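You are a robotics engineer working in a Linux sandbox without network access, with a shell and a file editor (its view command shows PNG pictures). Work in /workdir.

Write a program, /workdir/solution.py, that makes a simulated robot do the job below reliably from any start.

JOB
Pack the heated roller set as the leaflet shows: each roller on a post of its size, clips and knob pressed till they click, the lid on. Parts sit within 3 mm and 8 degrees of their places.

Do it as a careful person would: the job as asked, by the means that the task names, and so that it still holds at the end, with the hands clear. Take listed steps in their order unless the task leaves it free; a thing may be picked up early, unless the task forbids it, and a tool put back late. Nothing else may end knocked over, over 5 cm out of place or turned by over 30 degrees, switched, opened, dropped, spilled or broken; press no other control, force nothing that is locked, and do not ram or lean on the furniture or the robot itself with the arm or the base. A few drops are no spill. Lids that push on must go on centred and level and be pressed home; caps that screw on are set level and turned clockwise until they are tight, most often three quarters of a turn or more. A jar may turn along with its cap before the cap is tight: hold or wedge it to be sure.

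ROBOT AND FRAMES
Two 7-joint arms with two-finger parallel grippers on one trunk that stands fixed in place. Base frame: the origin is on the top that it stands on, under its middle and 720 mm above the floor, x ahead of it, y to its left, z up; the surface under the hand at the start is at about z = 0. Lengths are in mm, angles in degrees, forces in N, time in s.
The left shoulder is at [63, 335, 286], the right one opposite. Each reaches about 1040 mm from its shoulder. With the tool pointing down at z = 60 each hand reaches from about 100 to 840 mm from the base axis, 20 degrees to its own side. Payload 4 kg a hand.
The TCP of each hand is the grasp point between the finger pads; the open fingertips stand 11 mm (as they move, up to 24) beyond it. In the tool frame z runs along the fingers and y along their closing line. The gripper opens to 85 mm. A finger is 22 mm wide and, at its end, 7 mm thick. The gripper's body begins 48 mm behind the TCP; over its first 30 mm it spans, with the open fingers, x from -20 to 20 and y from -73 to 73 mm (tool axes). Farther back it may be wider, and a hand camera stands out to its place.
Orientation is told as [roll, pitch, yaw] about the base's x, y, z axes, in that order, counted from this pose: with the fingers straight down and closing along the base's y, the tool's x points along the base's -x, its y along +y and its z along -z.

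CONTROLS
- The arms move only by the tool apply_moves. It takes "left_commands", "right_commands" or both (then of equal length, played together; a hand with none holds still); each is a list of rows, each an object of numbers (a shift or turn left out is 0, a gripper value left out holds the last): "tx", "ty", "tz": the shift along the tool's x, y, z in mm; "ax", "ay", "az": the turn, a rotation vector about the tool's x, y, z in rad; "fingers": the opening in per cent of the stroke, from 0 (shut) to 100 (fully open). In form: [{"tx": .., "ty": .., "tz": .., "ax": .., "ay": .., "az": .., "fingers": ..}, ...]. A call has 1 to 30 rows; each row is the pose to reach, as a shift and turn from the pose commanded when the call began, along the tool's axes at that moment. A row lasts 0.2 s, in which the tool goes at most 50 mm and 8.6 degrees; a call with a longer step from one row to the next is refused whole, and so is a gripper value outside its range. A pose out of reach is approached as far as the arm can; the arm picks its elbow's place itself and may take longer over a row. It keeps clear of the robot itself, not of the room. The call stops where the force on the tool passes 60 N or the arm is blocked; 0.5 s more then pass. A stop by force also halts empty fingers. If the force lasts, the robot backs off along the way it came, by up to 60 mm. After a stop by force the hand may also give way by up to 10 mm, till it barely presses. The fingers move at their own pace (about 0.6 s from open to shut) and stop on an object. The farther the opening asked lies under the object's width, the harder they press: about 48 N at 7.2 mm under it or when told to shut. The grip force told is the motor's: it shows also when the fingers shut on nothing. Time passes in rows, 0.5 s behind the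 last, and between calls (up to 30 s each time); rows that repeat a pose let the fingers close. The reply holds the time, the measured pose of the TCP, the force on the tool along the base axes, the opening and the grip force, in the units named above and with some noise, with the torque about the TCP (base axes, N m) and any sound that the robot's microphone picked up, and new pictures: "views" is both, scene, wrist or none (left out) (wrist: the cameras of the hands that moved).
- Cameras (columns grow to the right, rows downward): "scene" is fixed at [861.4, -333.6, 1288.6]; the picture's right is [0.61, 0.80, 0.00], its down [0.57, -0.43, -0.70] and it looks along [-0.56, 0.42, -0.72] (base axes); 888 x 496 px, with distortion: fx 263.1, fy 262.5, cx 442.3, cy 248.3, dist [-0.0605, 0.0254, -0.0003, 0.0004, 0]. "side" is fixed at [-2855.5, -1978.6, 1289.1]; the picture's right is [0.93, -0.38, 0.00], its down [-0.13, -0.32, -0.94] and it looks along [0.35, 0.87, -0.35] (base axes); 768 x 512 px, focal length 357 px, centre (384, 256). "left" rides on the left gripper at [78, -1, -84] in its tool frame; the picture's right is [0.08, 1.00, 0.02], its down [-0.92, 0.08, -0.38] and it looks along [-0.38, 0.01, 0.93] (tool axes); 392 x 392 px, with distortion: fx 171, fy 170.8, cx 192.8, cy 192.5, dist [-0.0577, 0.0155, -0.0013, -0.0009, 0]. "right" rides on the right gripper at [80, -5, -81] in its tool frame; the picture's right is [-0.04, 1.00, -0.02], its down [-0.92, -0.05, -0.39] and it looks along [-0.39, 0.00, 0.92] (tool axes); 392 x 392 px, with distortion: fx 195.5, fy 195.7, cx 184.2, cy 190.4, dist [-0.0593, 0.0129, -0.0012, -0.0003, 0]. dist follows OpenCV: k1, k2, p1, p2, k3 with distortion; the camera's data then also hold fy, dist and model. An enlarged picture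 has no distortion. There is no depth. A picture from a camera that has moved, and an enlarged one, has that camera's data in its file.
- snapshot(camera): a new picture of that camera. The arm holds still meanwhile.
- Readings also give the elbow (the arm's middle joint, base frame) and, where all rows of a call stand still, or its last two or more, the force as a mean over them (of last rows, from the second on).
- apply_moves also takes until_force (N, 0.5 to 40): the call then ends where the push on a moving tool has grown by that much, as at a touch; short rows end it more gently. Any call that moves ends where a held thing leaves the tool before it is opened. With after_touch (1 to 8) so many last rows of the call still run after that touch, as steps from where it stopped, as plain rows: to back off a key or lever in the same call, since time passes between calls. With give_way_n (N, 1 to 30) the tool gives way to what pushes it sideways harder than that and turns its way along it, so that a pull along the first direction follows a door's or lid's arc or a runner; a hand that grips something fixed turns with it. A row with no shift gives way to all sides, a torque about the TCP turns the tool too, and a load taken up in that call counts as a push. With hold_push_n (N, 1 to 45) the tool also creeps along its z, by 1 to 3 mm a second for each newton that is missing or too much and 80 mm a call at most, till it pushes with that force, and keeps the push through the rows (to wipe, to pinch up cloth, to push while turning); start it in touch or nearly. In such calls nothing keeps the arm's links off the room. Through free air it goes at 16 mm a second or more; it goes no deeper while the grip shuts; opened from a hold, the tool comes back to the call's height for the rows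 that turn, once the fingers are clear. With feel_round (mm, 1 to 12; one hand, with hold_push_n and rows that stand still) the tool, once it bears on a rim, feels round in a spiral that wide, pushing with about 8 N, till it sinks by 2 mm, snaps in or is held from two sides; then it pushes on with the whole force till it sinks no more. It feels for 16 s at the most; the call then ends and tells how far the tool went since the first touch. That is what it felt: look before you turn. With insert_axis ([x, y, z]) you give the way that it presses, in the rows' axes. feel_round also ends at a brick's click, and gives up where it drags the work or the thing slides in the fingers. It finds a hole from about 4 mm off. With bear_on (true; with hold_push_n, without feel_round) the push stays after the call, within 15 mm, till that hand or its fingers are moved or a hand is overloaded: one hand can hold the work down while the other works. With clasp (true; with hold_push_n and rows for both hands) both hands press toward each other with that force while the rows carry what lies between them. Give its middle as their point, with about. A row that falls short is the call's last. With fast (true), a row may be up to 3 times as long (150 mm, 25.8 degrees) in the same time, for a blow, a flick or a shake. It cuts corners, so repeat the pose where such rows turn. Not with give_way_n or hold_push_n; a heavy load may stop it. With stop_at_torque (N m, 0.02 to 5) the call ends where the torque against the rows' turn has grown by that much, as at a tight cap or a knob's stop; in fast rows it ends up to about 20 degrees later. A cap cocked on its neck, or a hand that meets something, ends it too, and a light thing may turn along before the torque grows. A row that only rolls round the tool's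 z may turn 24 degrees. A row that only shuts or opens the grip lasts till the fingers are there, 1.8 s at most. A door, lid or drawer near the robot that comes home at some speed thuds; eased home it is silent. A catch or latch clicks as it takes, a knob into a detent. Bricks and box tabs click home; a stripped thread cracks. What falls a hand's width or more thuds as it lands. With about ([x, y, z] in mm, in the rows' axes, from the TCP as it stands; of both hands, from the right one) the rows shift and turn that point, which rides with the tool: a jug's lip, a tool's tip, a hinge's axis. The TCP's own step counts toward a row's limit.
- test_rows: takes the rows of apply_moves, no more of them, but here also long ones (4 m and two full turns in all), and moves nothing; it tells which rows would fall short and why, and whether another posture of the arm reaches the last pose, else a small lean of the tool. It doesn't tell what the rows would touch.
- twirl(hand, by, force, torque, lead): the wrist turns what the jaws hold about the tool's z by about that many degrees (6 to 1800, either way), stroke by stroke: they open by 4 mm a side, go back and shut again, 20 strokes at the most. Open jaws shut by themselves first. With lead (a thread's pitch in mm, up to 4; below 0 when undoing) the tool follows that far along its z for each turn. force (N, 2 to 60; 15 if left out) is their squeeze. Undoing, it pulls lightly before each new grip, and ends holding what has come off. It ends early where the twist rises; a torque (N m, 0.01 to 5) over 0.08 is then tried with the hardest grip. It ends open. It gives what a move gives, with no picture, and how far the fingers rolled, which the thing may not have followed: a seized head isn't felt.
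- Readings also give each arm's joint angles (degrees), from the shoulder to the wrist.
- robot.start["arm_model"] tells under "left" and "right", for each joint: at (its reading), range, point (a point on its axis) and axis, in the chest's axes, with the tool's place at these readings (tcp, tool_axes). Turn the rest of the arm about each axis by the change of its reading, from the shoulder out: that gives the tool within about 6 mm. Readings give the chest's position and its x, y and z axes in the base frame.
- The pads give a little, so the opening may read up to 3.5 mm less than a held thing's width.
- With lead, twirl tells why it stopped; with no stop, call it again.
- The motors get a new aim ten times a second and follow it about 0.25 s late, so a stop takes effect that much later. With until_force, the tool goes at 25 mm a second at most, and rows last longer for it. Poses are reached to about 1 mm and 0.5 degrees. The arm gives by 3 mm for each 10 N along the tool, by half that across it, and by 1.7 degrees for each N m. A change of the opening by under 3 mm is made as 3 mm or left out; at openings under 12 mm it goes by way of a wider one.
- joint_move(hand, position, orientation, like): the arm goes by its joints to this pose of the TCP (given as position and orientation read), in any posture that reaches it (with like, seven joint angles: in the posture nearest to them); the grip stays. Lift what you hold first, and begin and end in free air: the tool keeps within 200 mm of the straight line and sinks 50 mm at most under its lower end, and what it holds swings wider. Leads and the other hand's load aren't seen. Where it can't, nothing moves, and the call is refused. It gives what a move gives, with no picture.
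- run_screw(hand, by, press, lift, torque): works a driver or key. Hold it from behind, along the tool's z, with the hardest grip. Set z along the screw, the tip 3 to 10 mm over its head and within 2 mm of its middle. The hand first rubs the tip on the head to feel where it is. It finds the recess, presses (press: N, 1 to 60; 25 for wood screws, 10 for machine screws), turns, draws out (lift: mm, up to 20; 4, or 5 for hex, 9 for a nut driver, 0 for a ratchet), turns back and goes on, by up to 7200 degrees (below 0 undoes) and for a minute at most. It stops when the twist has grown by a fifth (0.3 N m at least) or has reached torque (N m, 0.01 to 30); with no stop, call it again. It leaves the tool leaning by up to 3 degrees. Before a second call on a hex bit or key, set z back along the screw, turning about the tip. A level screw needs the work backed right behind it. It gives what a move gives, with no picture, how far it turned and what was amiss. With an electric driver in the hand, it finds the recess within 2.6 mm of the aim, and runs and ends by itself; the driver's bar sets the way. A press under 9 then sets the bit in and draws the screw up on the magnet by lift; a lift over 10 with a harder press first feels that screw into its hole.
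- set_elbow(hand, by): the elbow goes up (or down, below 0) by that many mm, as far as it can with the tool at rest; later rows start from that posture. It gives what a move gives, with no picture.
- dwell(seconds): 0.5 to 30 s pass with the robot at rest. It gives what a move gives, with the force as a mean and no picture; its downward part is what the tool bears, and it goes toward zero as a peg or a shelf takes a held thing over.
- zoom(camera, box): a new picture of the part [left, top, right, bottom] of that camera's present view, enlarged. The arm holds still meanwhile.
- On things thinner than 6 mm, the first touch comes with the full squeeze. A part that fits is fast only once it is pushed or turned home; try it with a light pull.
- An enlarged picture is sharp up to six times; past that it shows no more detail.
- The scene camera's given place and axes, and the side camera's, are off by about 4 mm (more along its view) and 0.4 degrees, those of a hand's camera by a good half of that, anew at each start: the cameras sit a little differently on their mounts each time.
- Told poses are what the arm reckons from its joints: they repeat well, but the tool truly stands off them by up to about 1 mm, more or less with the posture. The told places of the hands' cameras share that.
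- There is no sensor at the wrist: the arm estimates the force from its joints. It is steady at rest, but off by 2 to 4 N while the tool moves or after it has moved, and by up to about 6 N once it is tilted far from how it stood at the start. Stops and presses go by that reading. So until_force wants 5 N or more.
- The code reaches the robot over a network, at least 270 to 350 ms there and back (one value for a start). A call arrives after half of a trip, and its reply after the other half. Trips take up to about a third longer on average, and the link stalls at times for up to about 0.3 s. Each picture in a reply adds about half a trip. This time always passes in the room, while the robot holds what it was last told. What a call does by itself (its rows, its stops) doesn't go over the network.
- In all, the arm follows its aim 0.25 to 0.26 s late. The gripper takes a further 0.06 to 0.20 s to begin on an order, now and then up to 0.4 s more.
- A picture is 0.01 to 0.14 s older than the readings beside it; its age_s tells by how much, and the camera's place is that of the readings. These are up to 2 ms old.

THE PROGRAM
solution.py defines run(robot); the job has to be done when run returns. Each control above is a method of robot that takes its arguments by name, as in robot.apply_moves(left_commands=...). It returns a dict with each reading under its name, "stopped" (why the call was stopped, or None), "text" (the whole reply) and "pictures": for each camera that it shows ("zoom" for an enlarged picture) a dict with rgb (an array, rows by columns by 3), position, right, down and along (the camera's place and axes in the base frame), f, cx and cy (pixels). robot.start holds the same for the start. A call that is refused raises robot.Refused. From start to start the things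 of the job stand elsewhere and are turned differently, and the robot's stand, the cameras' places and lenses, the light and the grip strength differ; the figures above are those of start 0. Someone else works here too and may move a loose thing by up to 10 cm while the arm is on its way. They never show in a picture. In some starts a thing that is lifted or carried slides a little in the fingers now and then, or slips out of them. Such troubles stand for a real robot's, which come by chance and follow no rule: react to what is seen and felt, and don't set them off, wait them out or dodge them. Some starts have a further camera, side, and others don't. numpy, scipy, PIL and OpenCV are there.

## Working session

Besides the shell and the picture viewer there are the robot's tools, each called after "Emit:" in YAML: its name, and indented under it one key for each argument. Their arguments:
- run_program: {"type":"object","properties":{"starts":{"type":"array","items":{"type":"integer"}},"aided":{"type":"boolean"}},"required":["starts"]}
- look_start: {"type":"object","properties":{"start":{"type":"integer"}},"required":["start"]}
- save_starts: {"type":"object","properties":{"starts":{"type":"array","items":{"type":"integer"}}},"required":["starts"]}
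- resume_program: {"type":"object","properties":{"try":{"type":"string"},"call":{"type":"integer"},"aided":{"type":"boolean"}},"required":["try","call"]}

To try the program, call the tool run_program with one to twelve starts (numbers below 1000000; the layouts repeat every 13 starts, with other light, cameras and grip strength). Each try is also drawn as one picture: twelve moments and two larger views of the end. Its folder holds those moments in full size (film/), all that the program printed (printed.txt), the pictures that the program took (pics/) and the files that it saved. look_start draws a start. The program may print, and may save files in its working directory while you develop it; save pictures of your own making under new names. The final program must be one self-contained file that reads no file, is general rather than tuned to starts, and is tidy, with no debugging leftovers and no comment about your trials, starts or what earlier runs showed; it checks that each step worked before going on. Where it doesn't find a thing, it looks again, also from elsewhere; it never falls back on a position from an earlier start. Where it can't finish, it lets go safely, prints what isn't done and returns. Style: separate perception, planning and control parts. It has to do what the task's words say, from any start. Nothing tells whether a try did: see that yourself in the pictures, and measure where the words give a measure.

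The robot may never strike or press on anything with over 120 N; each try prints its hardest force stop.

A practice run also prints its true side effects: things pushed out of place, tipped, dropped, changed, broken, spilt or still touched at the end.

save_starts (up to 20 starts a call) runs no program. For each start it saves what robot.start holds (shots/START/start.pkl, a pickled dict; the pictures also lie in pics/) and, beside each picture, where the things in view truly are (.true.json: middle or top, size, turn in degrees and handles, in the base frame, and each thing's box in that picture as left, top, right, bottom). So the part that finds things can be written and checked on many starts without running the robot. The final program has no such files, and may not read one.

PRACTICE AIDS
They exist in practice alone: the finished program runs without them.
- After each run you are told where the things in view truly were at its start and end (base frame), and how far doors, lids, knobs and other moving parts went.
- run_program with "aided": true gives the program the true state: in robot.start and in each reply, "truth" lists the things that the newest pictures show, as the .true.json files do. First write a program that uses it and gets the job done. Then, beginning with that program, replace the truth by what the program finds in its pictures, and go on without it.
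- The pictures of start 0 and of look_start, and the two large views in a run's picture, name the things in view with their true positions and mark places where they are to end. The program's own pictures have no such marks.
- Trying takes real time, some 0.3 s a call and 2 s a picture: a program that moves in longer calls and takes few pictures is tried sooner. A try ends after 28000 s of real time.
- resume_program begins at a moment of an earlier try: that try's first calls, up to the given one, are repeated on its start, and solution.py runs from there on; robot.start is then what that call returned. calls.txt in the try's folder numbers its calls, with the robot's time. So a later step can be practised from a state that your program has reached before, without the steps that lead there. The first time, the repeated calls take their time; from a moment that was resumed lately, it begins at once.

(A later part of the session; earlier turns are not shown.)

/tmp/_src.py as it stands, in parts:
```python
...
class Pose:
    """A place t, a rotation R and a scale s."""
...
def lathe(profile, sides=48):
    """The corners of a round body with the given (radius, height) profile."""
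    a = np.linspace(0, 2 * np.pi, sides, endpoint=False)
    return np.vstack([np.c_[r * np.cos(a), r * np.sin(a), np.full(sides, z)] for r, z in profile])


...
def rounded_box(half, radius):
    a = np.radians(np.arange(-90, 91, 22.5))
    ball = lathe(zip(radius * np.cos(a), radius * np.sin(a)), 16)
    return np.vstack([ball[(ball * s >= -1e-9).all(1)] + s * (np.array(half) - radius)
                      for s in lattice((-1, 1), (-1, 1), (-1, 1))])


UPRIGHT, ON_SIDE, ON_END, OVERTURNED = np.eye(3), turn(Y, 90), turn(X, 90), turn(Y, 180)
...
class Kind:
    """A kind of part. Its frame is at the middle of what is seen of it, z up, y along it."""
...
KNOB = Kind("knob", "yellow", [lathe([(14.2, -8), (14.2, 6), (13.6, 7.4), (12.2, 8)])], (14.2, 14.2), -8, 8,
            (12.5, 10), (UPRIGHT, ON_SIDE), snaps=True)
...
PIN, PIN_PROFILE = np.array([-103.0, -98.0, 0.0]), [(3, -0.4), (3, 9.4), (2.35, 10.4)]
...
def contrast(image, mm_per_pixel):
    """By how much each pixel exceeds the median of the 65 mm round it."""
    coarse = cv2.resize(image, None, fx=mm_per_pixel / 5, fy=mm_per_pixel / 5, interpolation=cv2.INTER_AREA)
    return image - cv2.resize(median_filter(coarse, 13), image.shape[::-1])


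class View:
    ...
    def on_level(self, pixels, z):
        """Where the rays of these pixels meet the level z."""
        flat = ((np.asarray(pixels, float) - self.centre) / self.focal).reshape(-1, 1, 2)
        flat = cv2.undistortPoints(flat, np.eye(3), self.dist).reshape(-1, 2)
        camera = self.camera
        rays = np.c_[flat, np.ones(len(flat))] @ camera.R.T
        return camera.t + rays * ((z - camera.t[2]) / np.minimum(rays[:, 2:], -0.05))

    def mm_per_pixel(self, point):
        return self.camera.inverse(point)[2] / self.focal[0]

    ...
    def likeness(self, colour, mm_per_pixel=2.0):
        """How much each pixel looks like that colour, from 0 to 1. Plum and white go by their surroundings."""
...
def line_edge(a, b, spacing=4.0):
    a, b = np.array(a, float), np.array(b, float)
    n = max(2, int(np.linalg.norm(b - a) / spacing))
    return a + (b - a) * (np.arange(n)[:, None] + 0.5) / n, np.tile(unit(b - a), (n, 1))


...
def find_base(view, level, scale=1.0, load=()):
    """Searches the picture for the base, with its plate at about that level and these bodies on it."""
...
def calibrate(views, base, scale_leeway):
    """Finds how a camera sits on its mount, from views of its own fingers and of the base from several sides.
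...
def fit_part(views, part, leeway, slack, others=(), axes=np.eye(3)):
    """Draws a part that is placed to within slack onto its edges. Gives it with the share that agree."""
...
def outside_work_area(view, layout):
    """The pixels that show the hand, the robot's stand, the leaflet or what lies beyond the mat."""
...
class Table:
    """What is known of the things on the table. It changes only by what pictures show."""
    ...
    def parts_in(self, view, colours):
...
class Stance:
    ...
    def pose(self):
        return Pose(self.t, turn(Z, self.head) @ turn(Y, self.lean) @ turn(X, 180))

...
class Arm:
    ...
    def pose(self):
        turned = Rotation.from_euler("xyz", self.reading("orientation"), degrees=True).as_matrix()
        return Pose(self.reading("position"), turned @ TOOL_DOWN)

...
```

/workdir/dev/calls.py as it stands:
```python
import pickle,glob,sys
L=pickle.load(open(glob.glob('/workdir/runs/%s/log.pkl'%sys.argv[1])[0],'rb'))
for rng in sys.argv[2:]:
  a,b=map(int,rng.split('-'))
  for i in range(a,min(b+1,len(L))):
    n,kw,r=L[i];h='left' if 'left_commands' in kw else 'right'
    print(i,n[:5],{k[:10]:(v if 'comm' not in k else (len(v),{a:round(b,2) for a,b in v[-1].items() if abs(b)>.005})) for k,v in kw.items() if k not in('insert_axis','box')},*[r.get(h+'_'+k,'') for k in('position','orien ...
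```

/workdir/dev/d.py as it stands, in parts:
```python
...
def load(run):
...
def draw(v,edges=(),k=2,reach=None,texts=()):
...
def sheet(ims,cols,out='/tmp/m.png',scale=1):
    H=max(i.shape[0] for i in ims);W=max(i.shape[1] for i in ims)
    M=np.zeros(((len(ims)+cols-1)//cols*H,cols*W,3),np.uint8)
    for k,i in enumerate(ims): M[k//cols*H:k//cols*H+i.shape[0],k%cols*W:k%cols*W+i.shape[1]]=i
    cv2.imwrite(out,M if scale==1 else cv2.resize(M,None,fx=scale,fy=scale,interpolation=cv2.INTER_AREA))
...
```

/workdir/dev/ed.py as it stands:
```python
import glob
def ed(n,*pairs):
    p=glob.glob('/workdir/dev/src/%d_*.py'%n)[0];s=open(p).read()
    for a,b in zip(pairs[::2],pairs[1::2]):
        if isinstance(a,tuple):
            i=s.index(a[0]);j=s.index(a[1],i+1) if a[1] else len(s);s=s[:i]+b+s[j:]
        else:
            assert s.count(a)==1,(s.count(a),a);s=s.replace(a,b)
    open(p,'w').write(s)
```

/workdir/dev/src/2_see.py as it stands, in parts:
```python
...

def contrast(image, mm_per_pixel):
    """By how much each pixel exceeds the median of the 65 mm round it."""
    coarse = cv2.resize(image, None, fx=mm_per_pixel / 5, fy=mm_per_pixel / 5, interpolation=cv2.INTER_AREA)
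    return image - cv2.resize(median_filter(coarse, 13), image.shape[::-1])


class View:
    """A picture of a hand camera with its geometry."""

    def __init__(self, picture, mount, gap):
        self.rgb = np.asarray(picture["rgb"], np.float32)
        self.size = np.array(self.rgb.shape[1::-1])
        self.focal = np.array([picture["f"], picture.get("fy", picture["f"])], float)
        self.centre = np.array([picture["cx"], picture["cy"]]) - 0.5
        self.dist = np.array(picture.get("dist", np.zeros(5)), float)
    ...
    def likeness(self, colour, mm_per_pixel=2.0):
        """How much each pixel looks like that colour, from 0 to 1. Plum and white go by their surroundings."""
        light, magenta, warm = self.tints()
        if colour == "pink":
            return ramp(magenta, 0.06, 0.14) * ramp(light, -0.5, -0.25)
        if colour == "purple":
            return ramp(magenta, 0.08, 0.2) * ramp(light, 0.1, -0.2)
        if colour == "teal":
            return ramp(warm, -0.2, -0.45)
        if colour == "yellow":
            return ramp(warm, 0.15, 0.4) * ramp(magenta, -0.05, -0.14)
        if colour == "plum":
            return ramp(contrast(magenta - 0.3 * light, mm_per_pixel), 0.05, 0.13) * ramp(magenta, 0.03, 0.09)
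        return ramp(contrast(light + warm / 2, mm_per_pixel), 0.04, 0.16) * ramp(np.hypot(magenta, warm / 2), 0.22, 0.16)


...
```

```bash
cd /workdir/dev; python - <<'E'
from ed import ed
ed(1,'''    creases: tuple = ()     # edges within its outline that show from above, each by its two ends
''','''    creases: tuple = ()     # further edges that show from above, each by its two ends
''',
('KNOB = Kind(','LEAFLET_ORDER'),'''KNOB = Kind("knob", "yellow", [lathe([(14.2, -8.3), (14.2, 6.3), (13.6, 7.7), (12.2, 8.3)])], (14.2, 14.2), -8.3, 8.3,
            (12.5, 10), (UPRIGHT, ON_SIDE), snaps=True)
LID_ROOF = -10.8        # the clear cover's top, from the middle of the handle
ROOF_CORNERS = [(x, y, LID_ROOF) for x, y in ((75, 115), (-75, 115), (-75, -115), (75, -115))]
LID = Kind("lid", "plum", [rounded_box((7.9, 27.9, 10.8), 4.2)], (75, 115), -80.4, 10.8, (18,), (UPRIGHT,), jaws=(X,),
           creases=tuple((ROOF_CORNERS[i - 1], ROOF_CORNERS[i]) for i in range(4)))
''','''LID_ROOF = -11          # the clear cover's top, from the middle of the handle
''','',
'RAIL_HEIGHT + 1.5','RAIL_HEIGHT + 3.5','Pose(PIN - KNOB.foot * Z)','Pose(PIN + (1.7 - KNOB.foot) * Z)')
ed(2,'''    if height > kind.top + 15 and view.mm_per_pixel(pose.t) < 0.5:
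        edges += [line_edge(*pose(ends), 1.5) for ends in kind.creases]
''','''    for a, b in map(pose, kind.creases):
        if height > kind.top + 15 and np.linalg.norm(b - a) > 40 * view.mm_per_pixel(pose.t):
            edges.append(line_edge(a, b, np.linalg.norm(b - a) / 15))
''')
E
cat > /tmp/a.py <<'E'
exec(open('d.py').read())
ims=[]
for run,ks in(('011_start2',(240,263,271)),('011_start11',(239,395,411,435,445,447,451,463,473)),('011_start5',(248,271))):
    L,V,M=load(run)
    zs=sorted(V)[:4]
    f,b,q=calibrate([V[i] for i in zs],find_base(V[zs[0]],40),0)
    T=Table(b)
    for i in ks:
        v=V[i];P=T.parts_in(v,['plum'])
        tr=[t for t in L[i][2]['truth'] if 'lid' in t['name']]
        print(run,i,[(p.pose.t,round(p.pose.yaw,1),round(fit_part([v],p,(1,1,1,0,0,1),1)[1],2)) for p in P],[(t['centre'],t['yaw']) for t in tr])
        if i in(240,463,395,435):
            ims+=[draw(v,k=1,texts=[str(i)]),cv2.cvtColor((v.likeness('plum',v.mm_per_pixel(v.on_level(v.size/2,10)[0]))*255).astype(np.uint8)[::-1,::-1],cv2.COLOR_GRAY2BGR)]
            ims[-1][outside_work_area(v,b)[::-1,::-1],2]=120
sheet(ims,4)
E
python /tmp/a.py
```

```text
011_start2 240 [] [([428.0, -197.0, 51.0], 98.0)]
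011_start2 263 [] [([428.0, -197.0, 51.0], 98.0)]Traceback (most recent call last):
  File "/tmp/a.py", line 9, in <module>
    v=V[i];P=T.parts_in(v,['plum'])
      ~^^^
KeyError: 271
```

View /tmp/m.png

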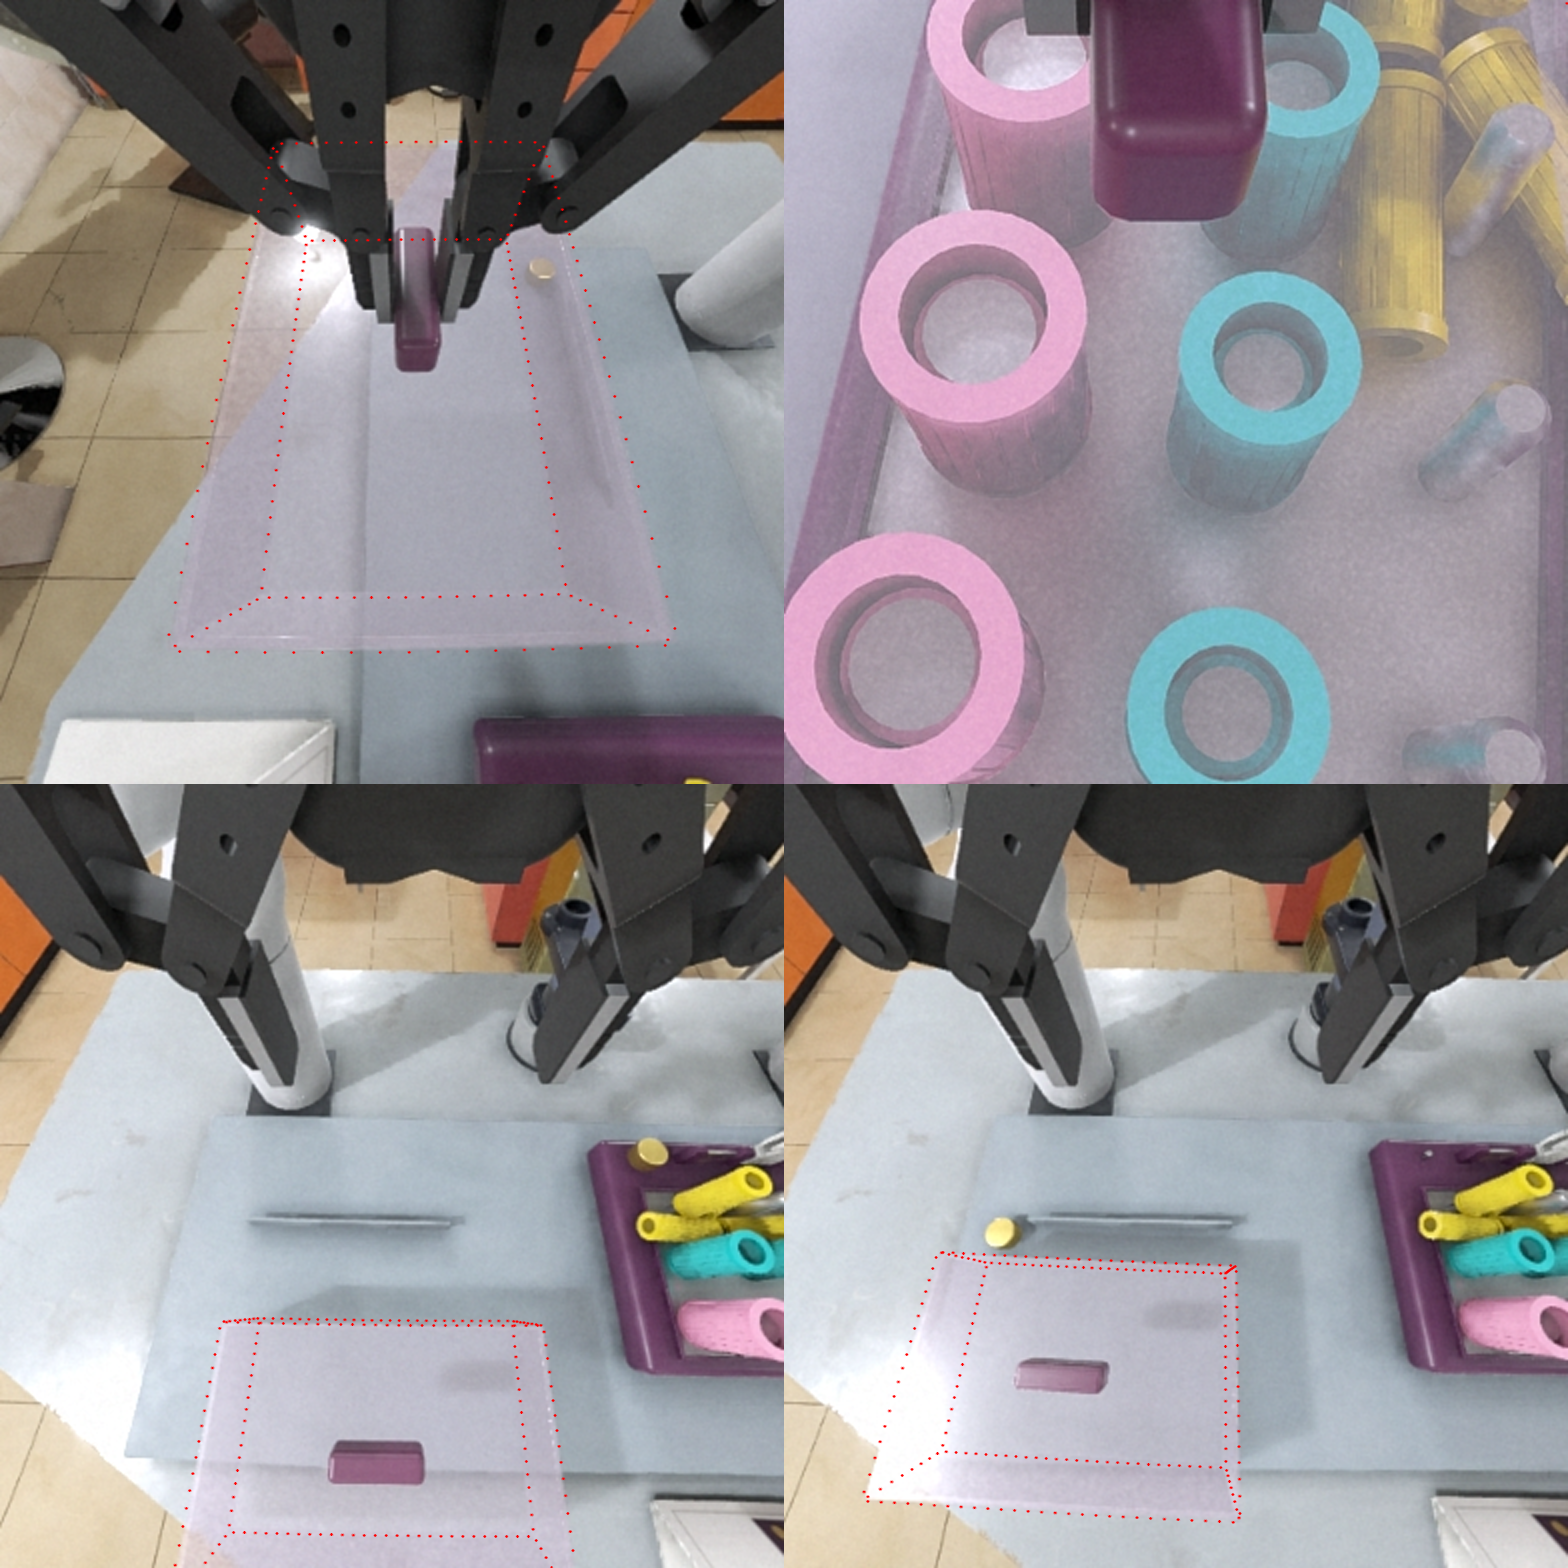

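```bash
cd /workdir/dev; sed -i 's/(240,263,271)/(240,263)/' /tmp/a.py; python /tmp/a.py
```

```text
011_start2 240 [] [([428.0, -197.0, 51.0], 98.0)]
011_start2 263 [] [([428.0, -197.0, 51.0], 98.0)]
011_start11 239 [(array([ 367.19, -277.71,   89.75]), np.float64(-2.8), 0.85)] [([367.0, -277.0, 55.0], 87.0)]
011_start11 395 [(array([ 367.06, -277.58,   89.2 ]), np.float64(-2.9), 0.86)] [([367.0, -277.0, 55.0], 87.0)]
011_start11 411 [] [([412.0, -214.0, 55.0], 89.0)]
011_start11 435 [] [([412.0, -214.0, 55.0], 89.0)]
011_start11 445 [(array([ 412.39, -213.65,   90.13]), np.float64(-0.8), 0.96)] [([412.0, -214.0, 55.0], 89.0)]
011_start11 447 [(array([ 412.03, -214.03,   87.99]), np.float64(-1.0), 0.94)] [([412.0, -214.0, 55.0], 89.0)]
011_start11 451 [] [([412.0, -214.0, 55.0], 89.0)]
011_start11 463 [] [([408.0, -214.0, 55.0], 89.0)]
011_start11 473 [(array([ 407.8 , -214.26,   90.68]), np.float64(-1.1), 0.97)] [([408.0, -214.0, 55.0], 89.0)]
011_start5 248 [(array([ 478.34, -221.34,   88.51]), np.float64(4.7), 0.9)] [([477.0, -221.0, 56.0], 94.0)]
011_start5 271 [(array([ 478.25, -221.5 ,   88.9 ]), np.float64(4.7), 0.84)] [([477.0, -221.0, 56.0], 94.0)]
```

View /tmp/m.png

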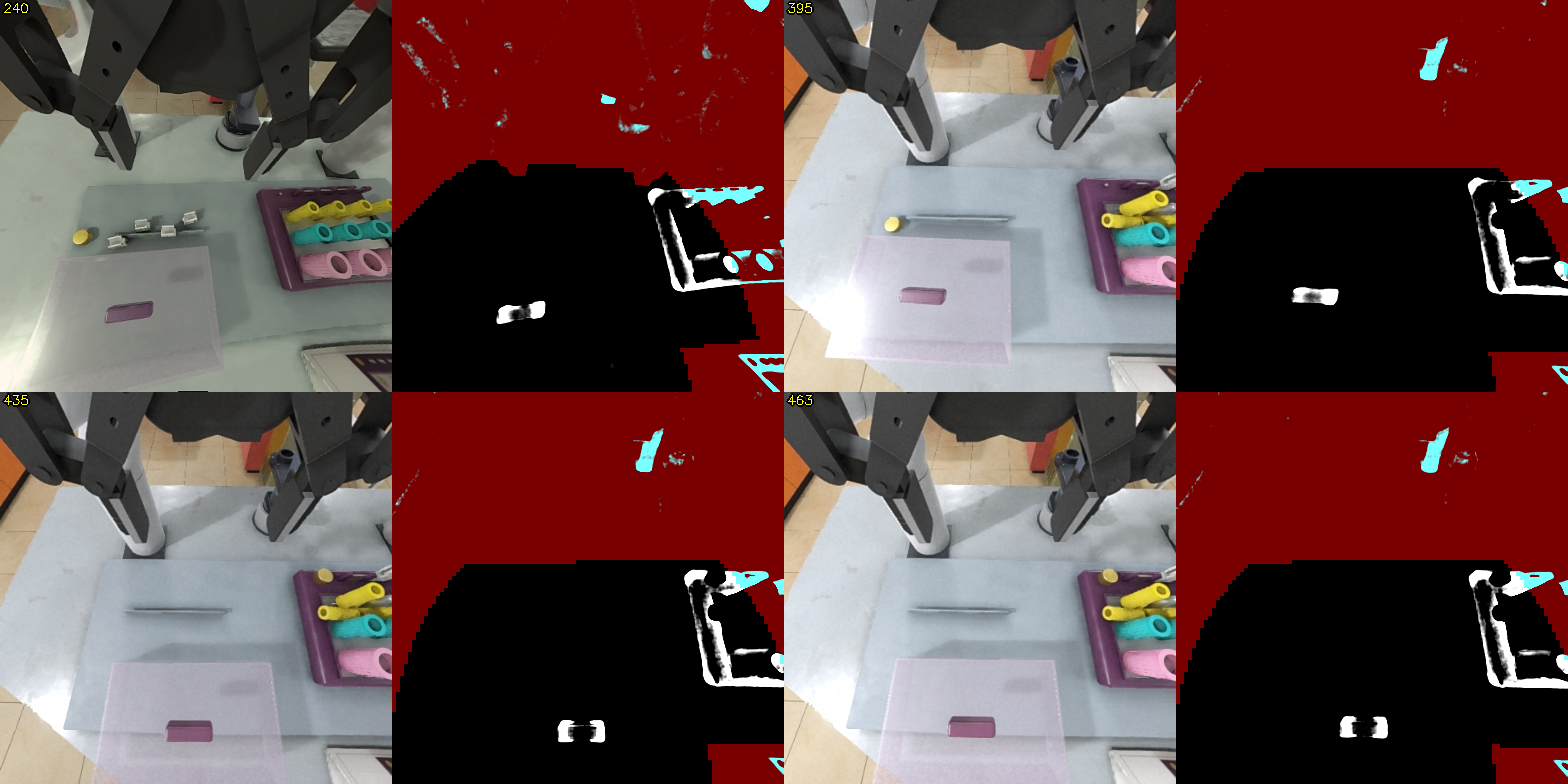

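```bash
cd /workdir/dev; python - <<'E'
from ed import ed
ed(2,('def contrast(','class View'),'''def contrast(image, span):
    """By how much each pixel exceeds the median of the square of span pixels round it."""
    coarse = cv2.resize(image, None, fx=13 / span, fy=13 / span, interpolation=cv2.INTER_AREA)
    return image - cv2.resize(median_filter(coarse, 13), image.shape[::-1])


''','contrast(magenta - 0.3 * light, mm_per_pixel)','contrast(magenta - 0.3 * light, 170 / mm_per_pixel)',
'contrast(light + warm / 2, mm_per_pixel)','contrast(light + warm / 2, 65 / mm_per_pixel)')
E
python /tmp/a.py; python calls.py 011_start11 1-3 | cut -c1-400; grep -h "heard" ../runs/*/printed.txt | sed 's/.*heard/heard/' | cut -c1-80 | sort | uniq -c
```

```text
011_start2 240 [(array([ 427.94, -197.45,   85.51]), np.float64(8.0), 0.89)] [([428.0, -197.0, 51.0], 98.0)]
011_start2 263 [(array([ 428.13, -197.63,   85.63]), np.float64(7.9), 0.89)] [([428.0, -197.0, 51.0], 98.0)]
011_start11 239 [(array([ 367.19, -277.71,   89.76]), np.float64(-2.8), 0.84)] [([367.0, -277.0, 55.0], 87.0)]
011_start11 395 [(array([ 367.05, -277.59,   89.29]), np.float64(-2.9), 0.85)] [([367.0, -277.0, 55.0], 87.0)]
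011_start11 411 [(array([ 412.69, -213.72,   89.79]), np.float64(-0.9), 0.94)] [([412.0, -214.0, 55.0], 89.0)]
011_start11 435 [(array([ 412.83, -213.6 ,   89.13]), np.float64(-0.8), 0.93)] [([412.0, -214.0, 55.0], 89.0)]
011_start11 445 [(array([ 412.38, -213.65,   90.13]), np.float64(-0.8), 0.96)] [([412.0, -214.0, 55.0], 89.0)]
011_start11 447 [(array([ 412.03, -214.03,   87.99]), np.float64(-1.0), 0.94)] [([412.0, -214.0, 55.0], 89.0)]
011_start11 451 [(array([ 412.82, -213.7 ,   89.32]), np.float64(-0.8), 0.98)] [([412.0, -214.0, 55.0], 89.0)]
011_start11 463 [(array([ 408.69, -213.77,   89.04]), np.float64(-1.1), 0.97)] [([408.0, -214.0, 55.0], 89.0)]
011_start11 473 [(array([ 407.8 , -214.25,   90.67]), np.float64(-1.1), 0.97)] [([408.0, -214.0, 55.0], 89.0)]
011_start5 248 [(array([ 478.34, -221.34,   88.51]), np.float64(4.7), 0.9)] [([477.0, -221.0, 56.0], 94.0)]
011_start5 271 [(array([ 478.25, -221.51,   88.9 ]), np.float64(4.8), 0.84)] [([477.0, -221.0, 56.0], 94.0)]
1 joint {'hand': 'right', 'position': [330.0, -480.0, 300.0], 'orientatio': [1.2722218725854067e-14, 0.0, 180.0], 'like': [-28.792613264600806, 0.6419783617686647, 0.0, 107.34243291682922, 6.465106483737186e-15, 72.01558872140211, 28.792613264600817]} [329.8, -480.0, 299.6] [0.0, 0.0, -179.9] [0.5, 1.5, 1.3] 85.1 6.2  
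2 joint {'hand': 'left', 'position': [330.0, 480.0, 300.0], 'orientatio': [1.2722218725854067e-14, 0.0, 180.0], 'like': [-28.14620398067634, 0.9903843032790078, 0.0, 106.98704345946662, -6.504523264148941e-15, 72.02257223725437, 28.14620398067634]} [330.0, -480.0, 299.7] [0.0, -0.1, -179.8] [0.5, 1.4, 1.3] 85.1 16.0  
3 apply {'right_comm': (17, {'tx': 22.75, 'ty': -526.4, 'tz': 13.73})} [352.9, 46.9, 286.4] [0.1, 0.0, -179.9] [2.2, -0.7, 1.4] 85.1 20.2  
      3 heard: pop
     13 heard: snap
```

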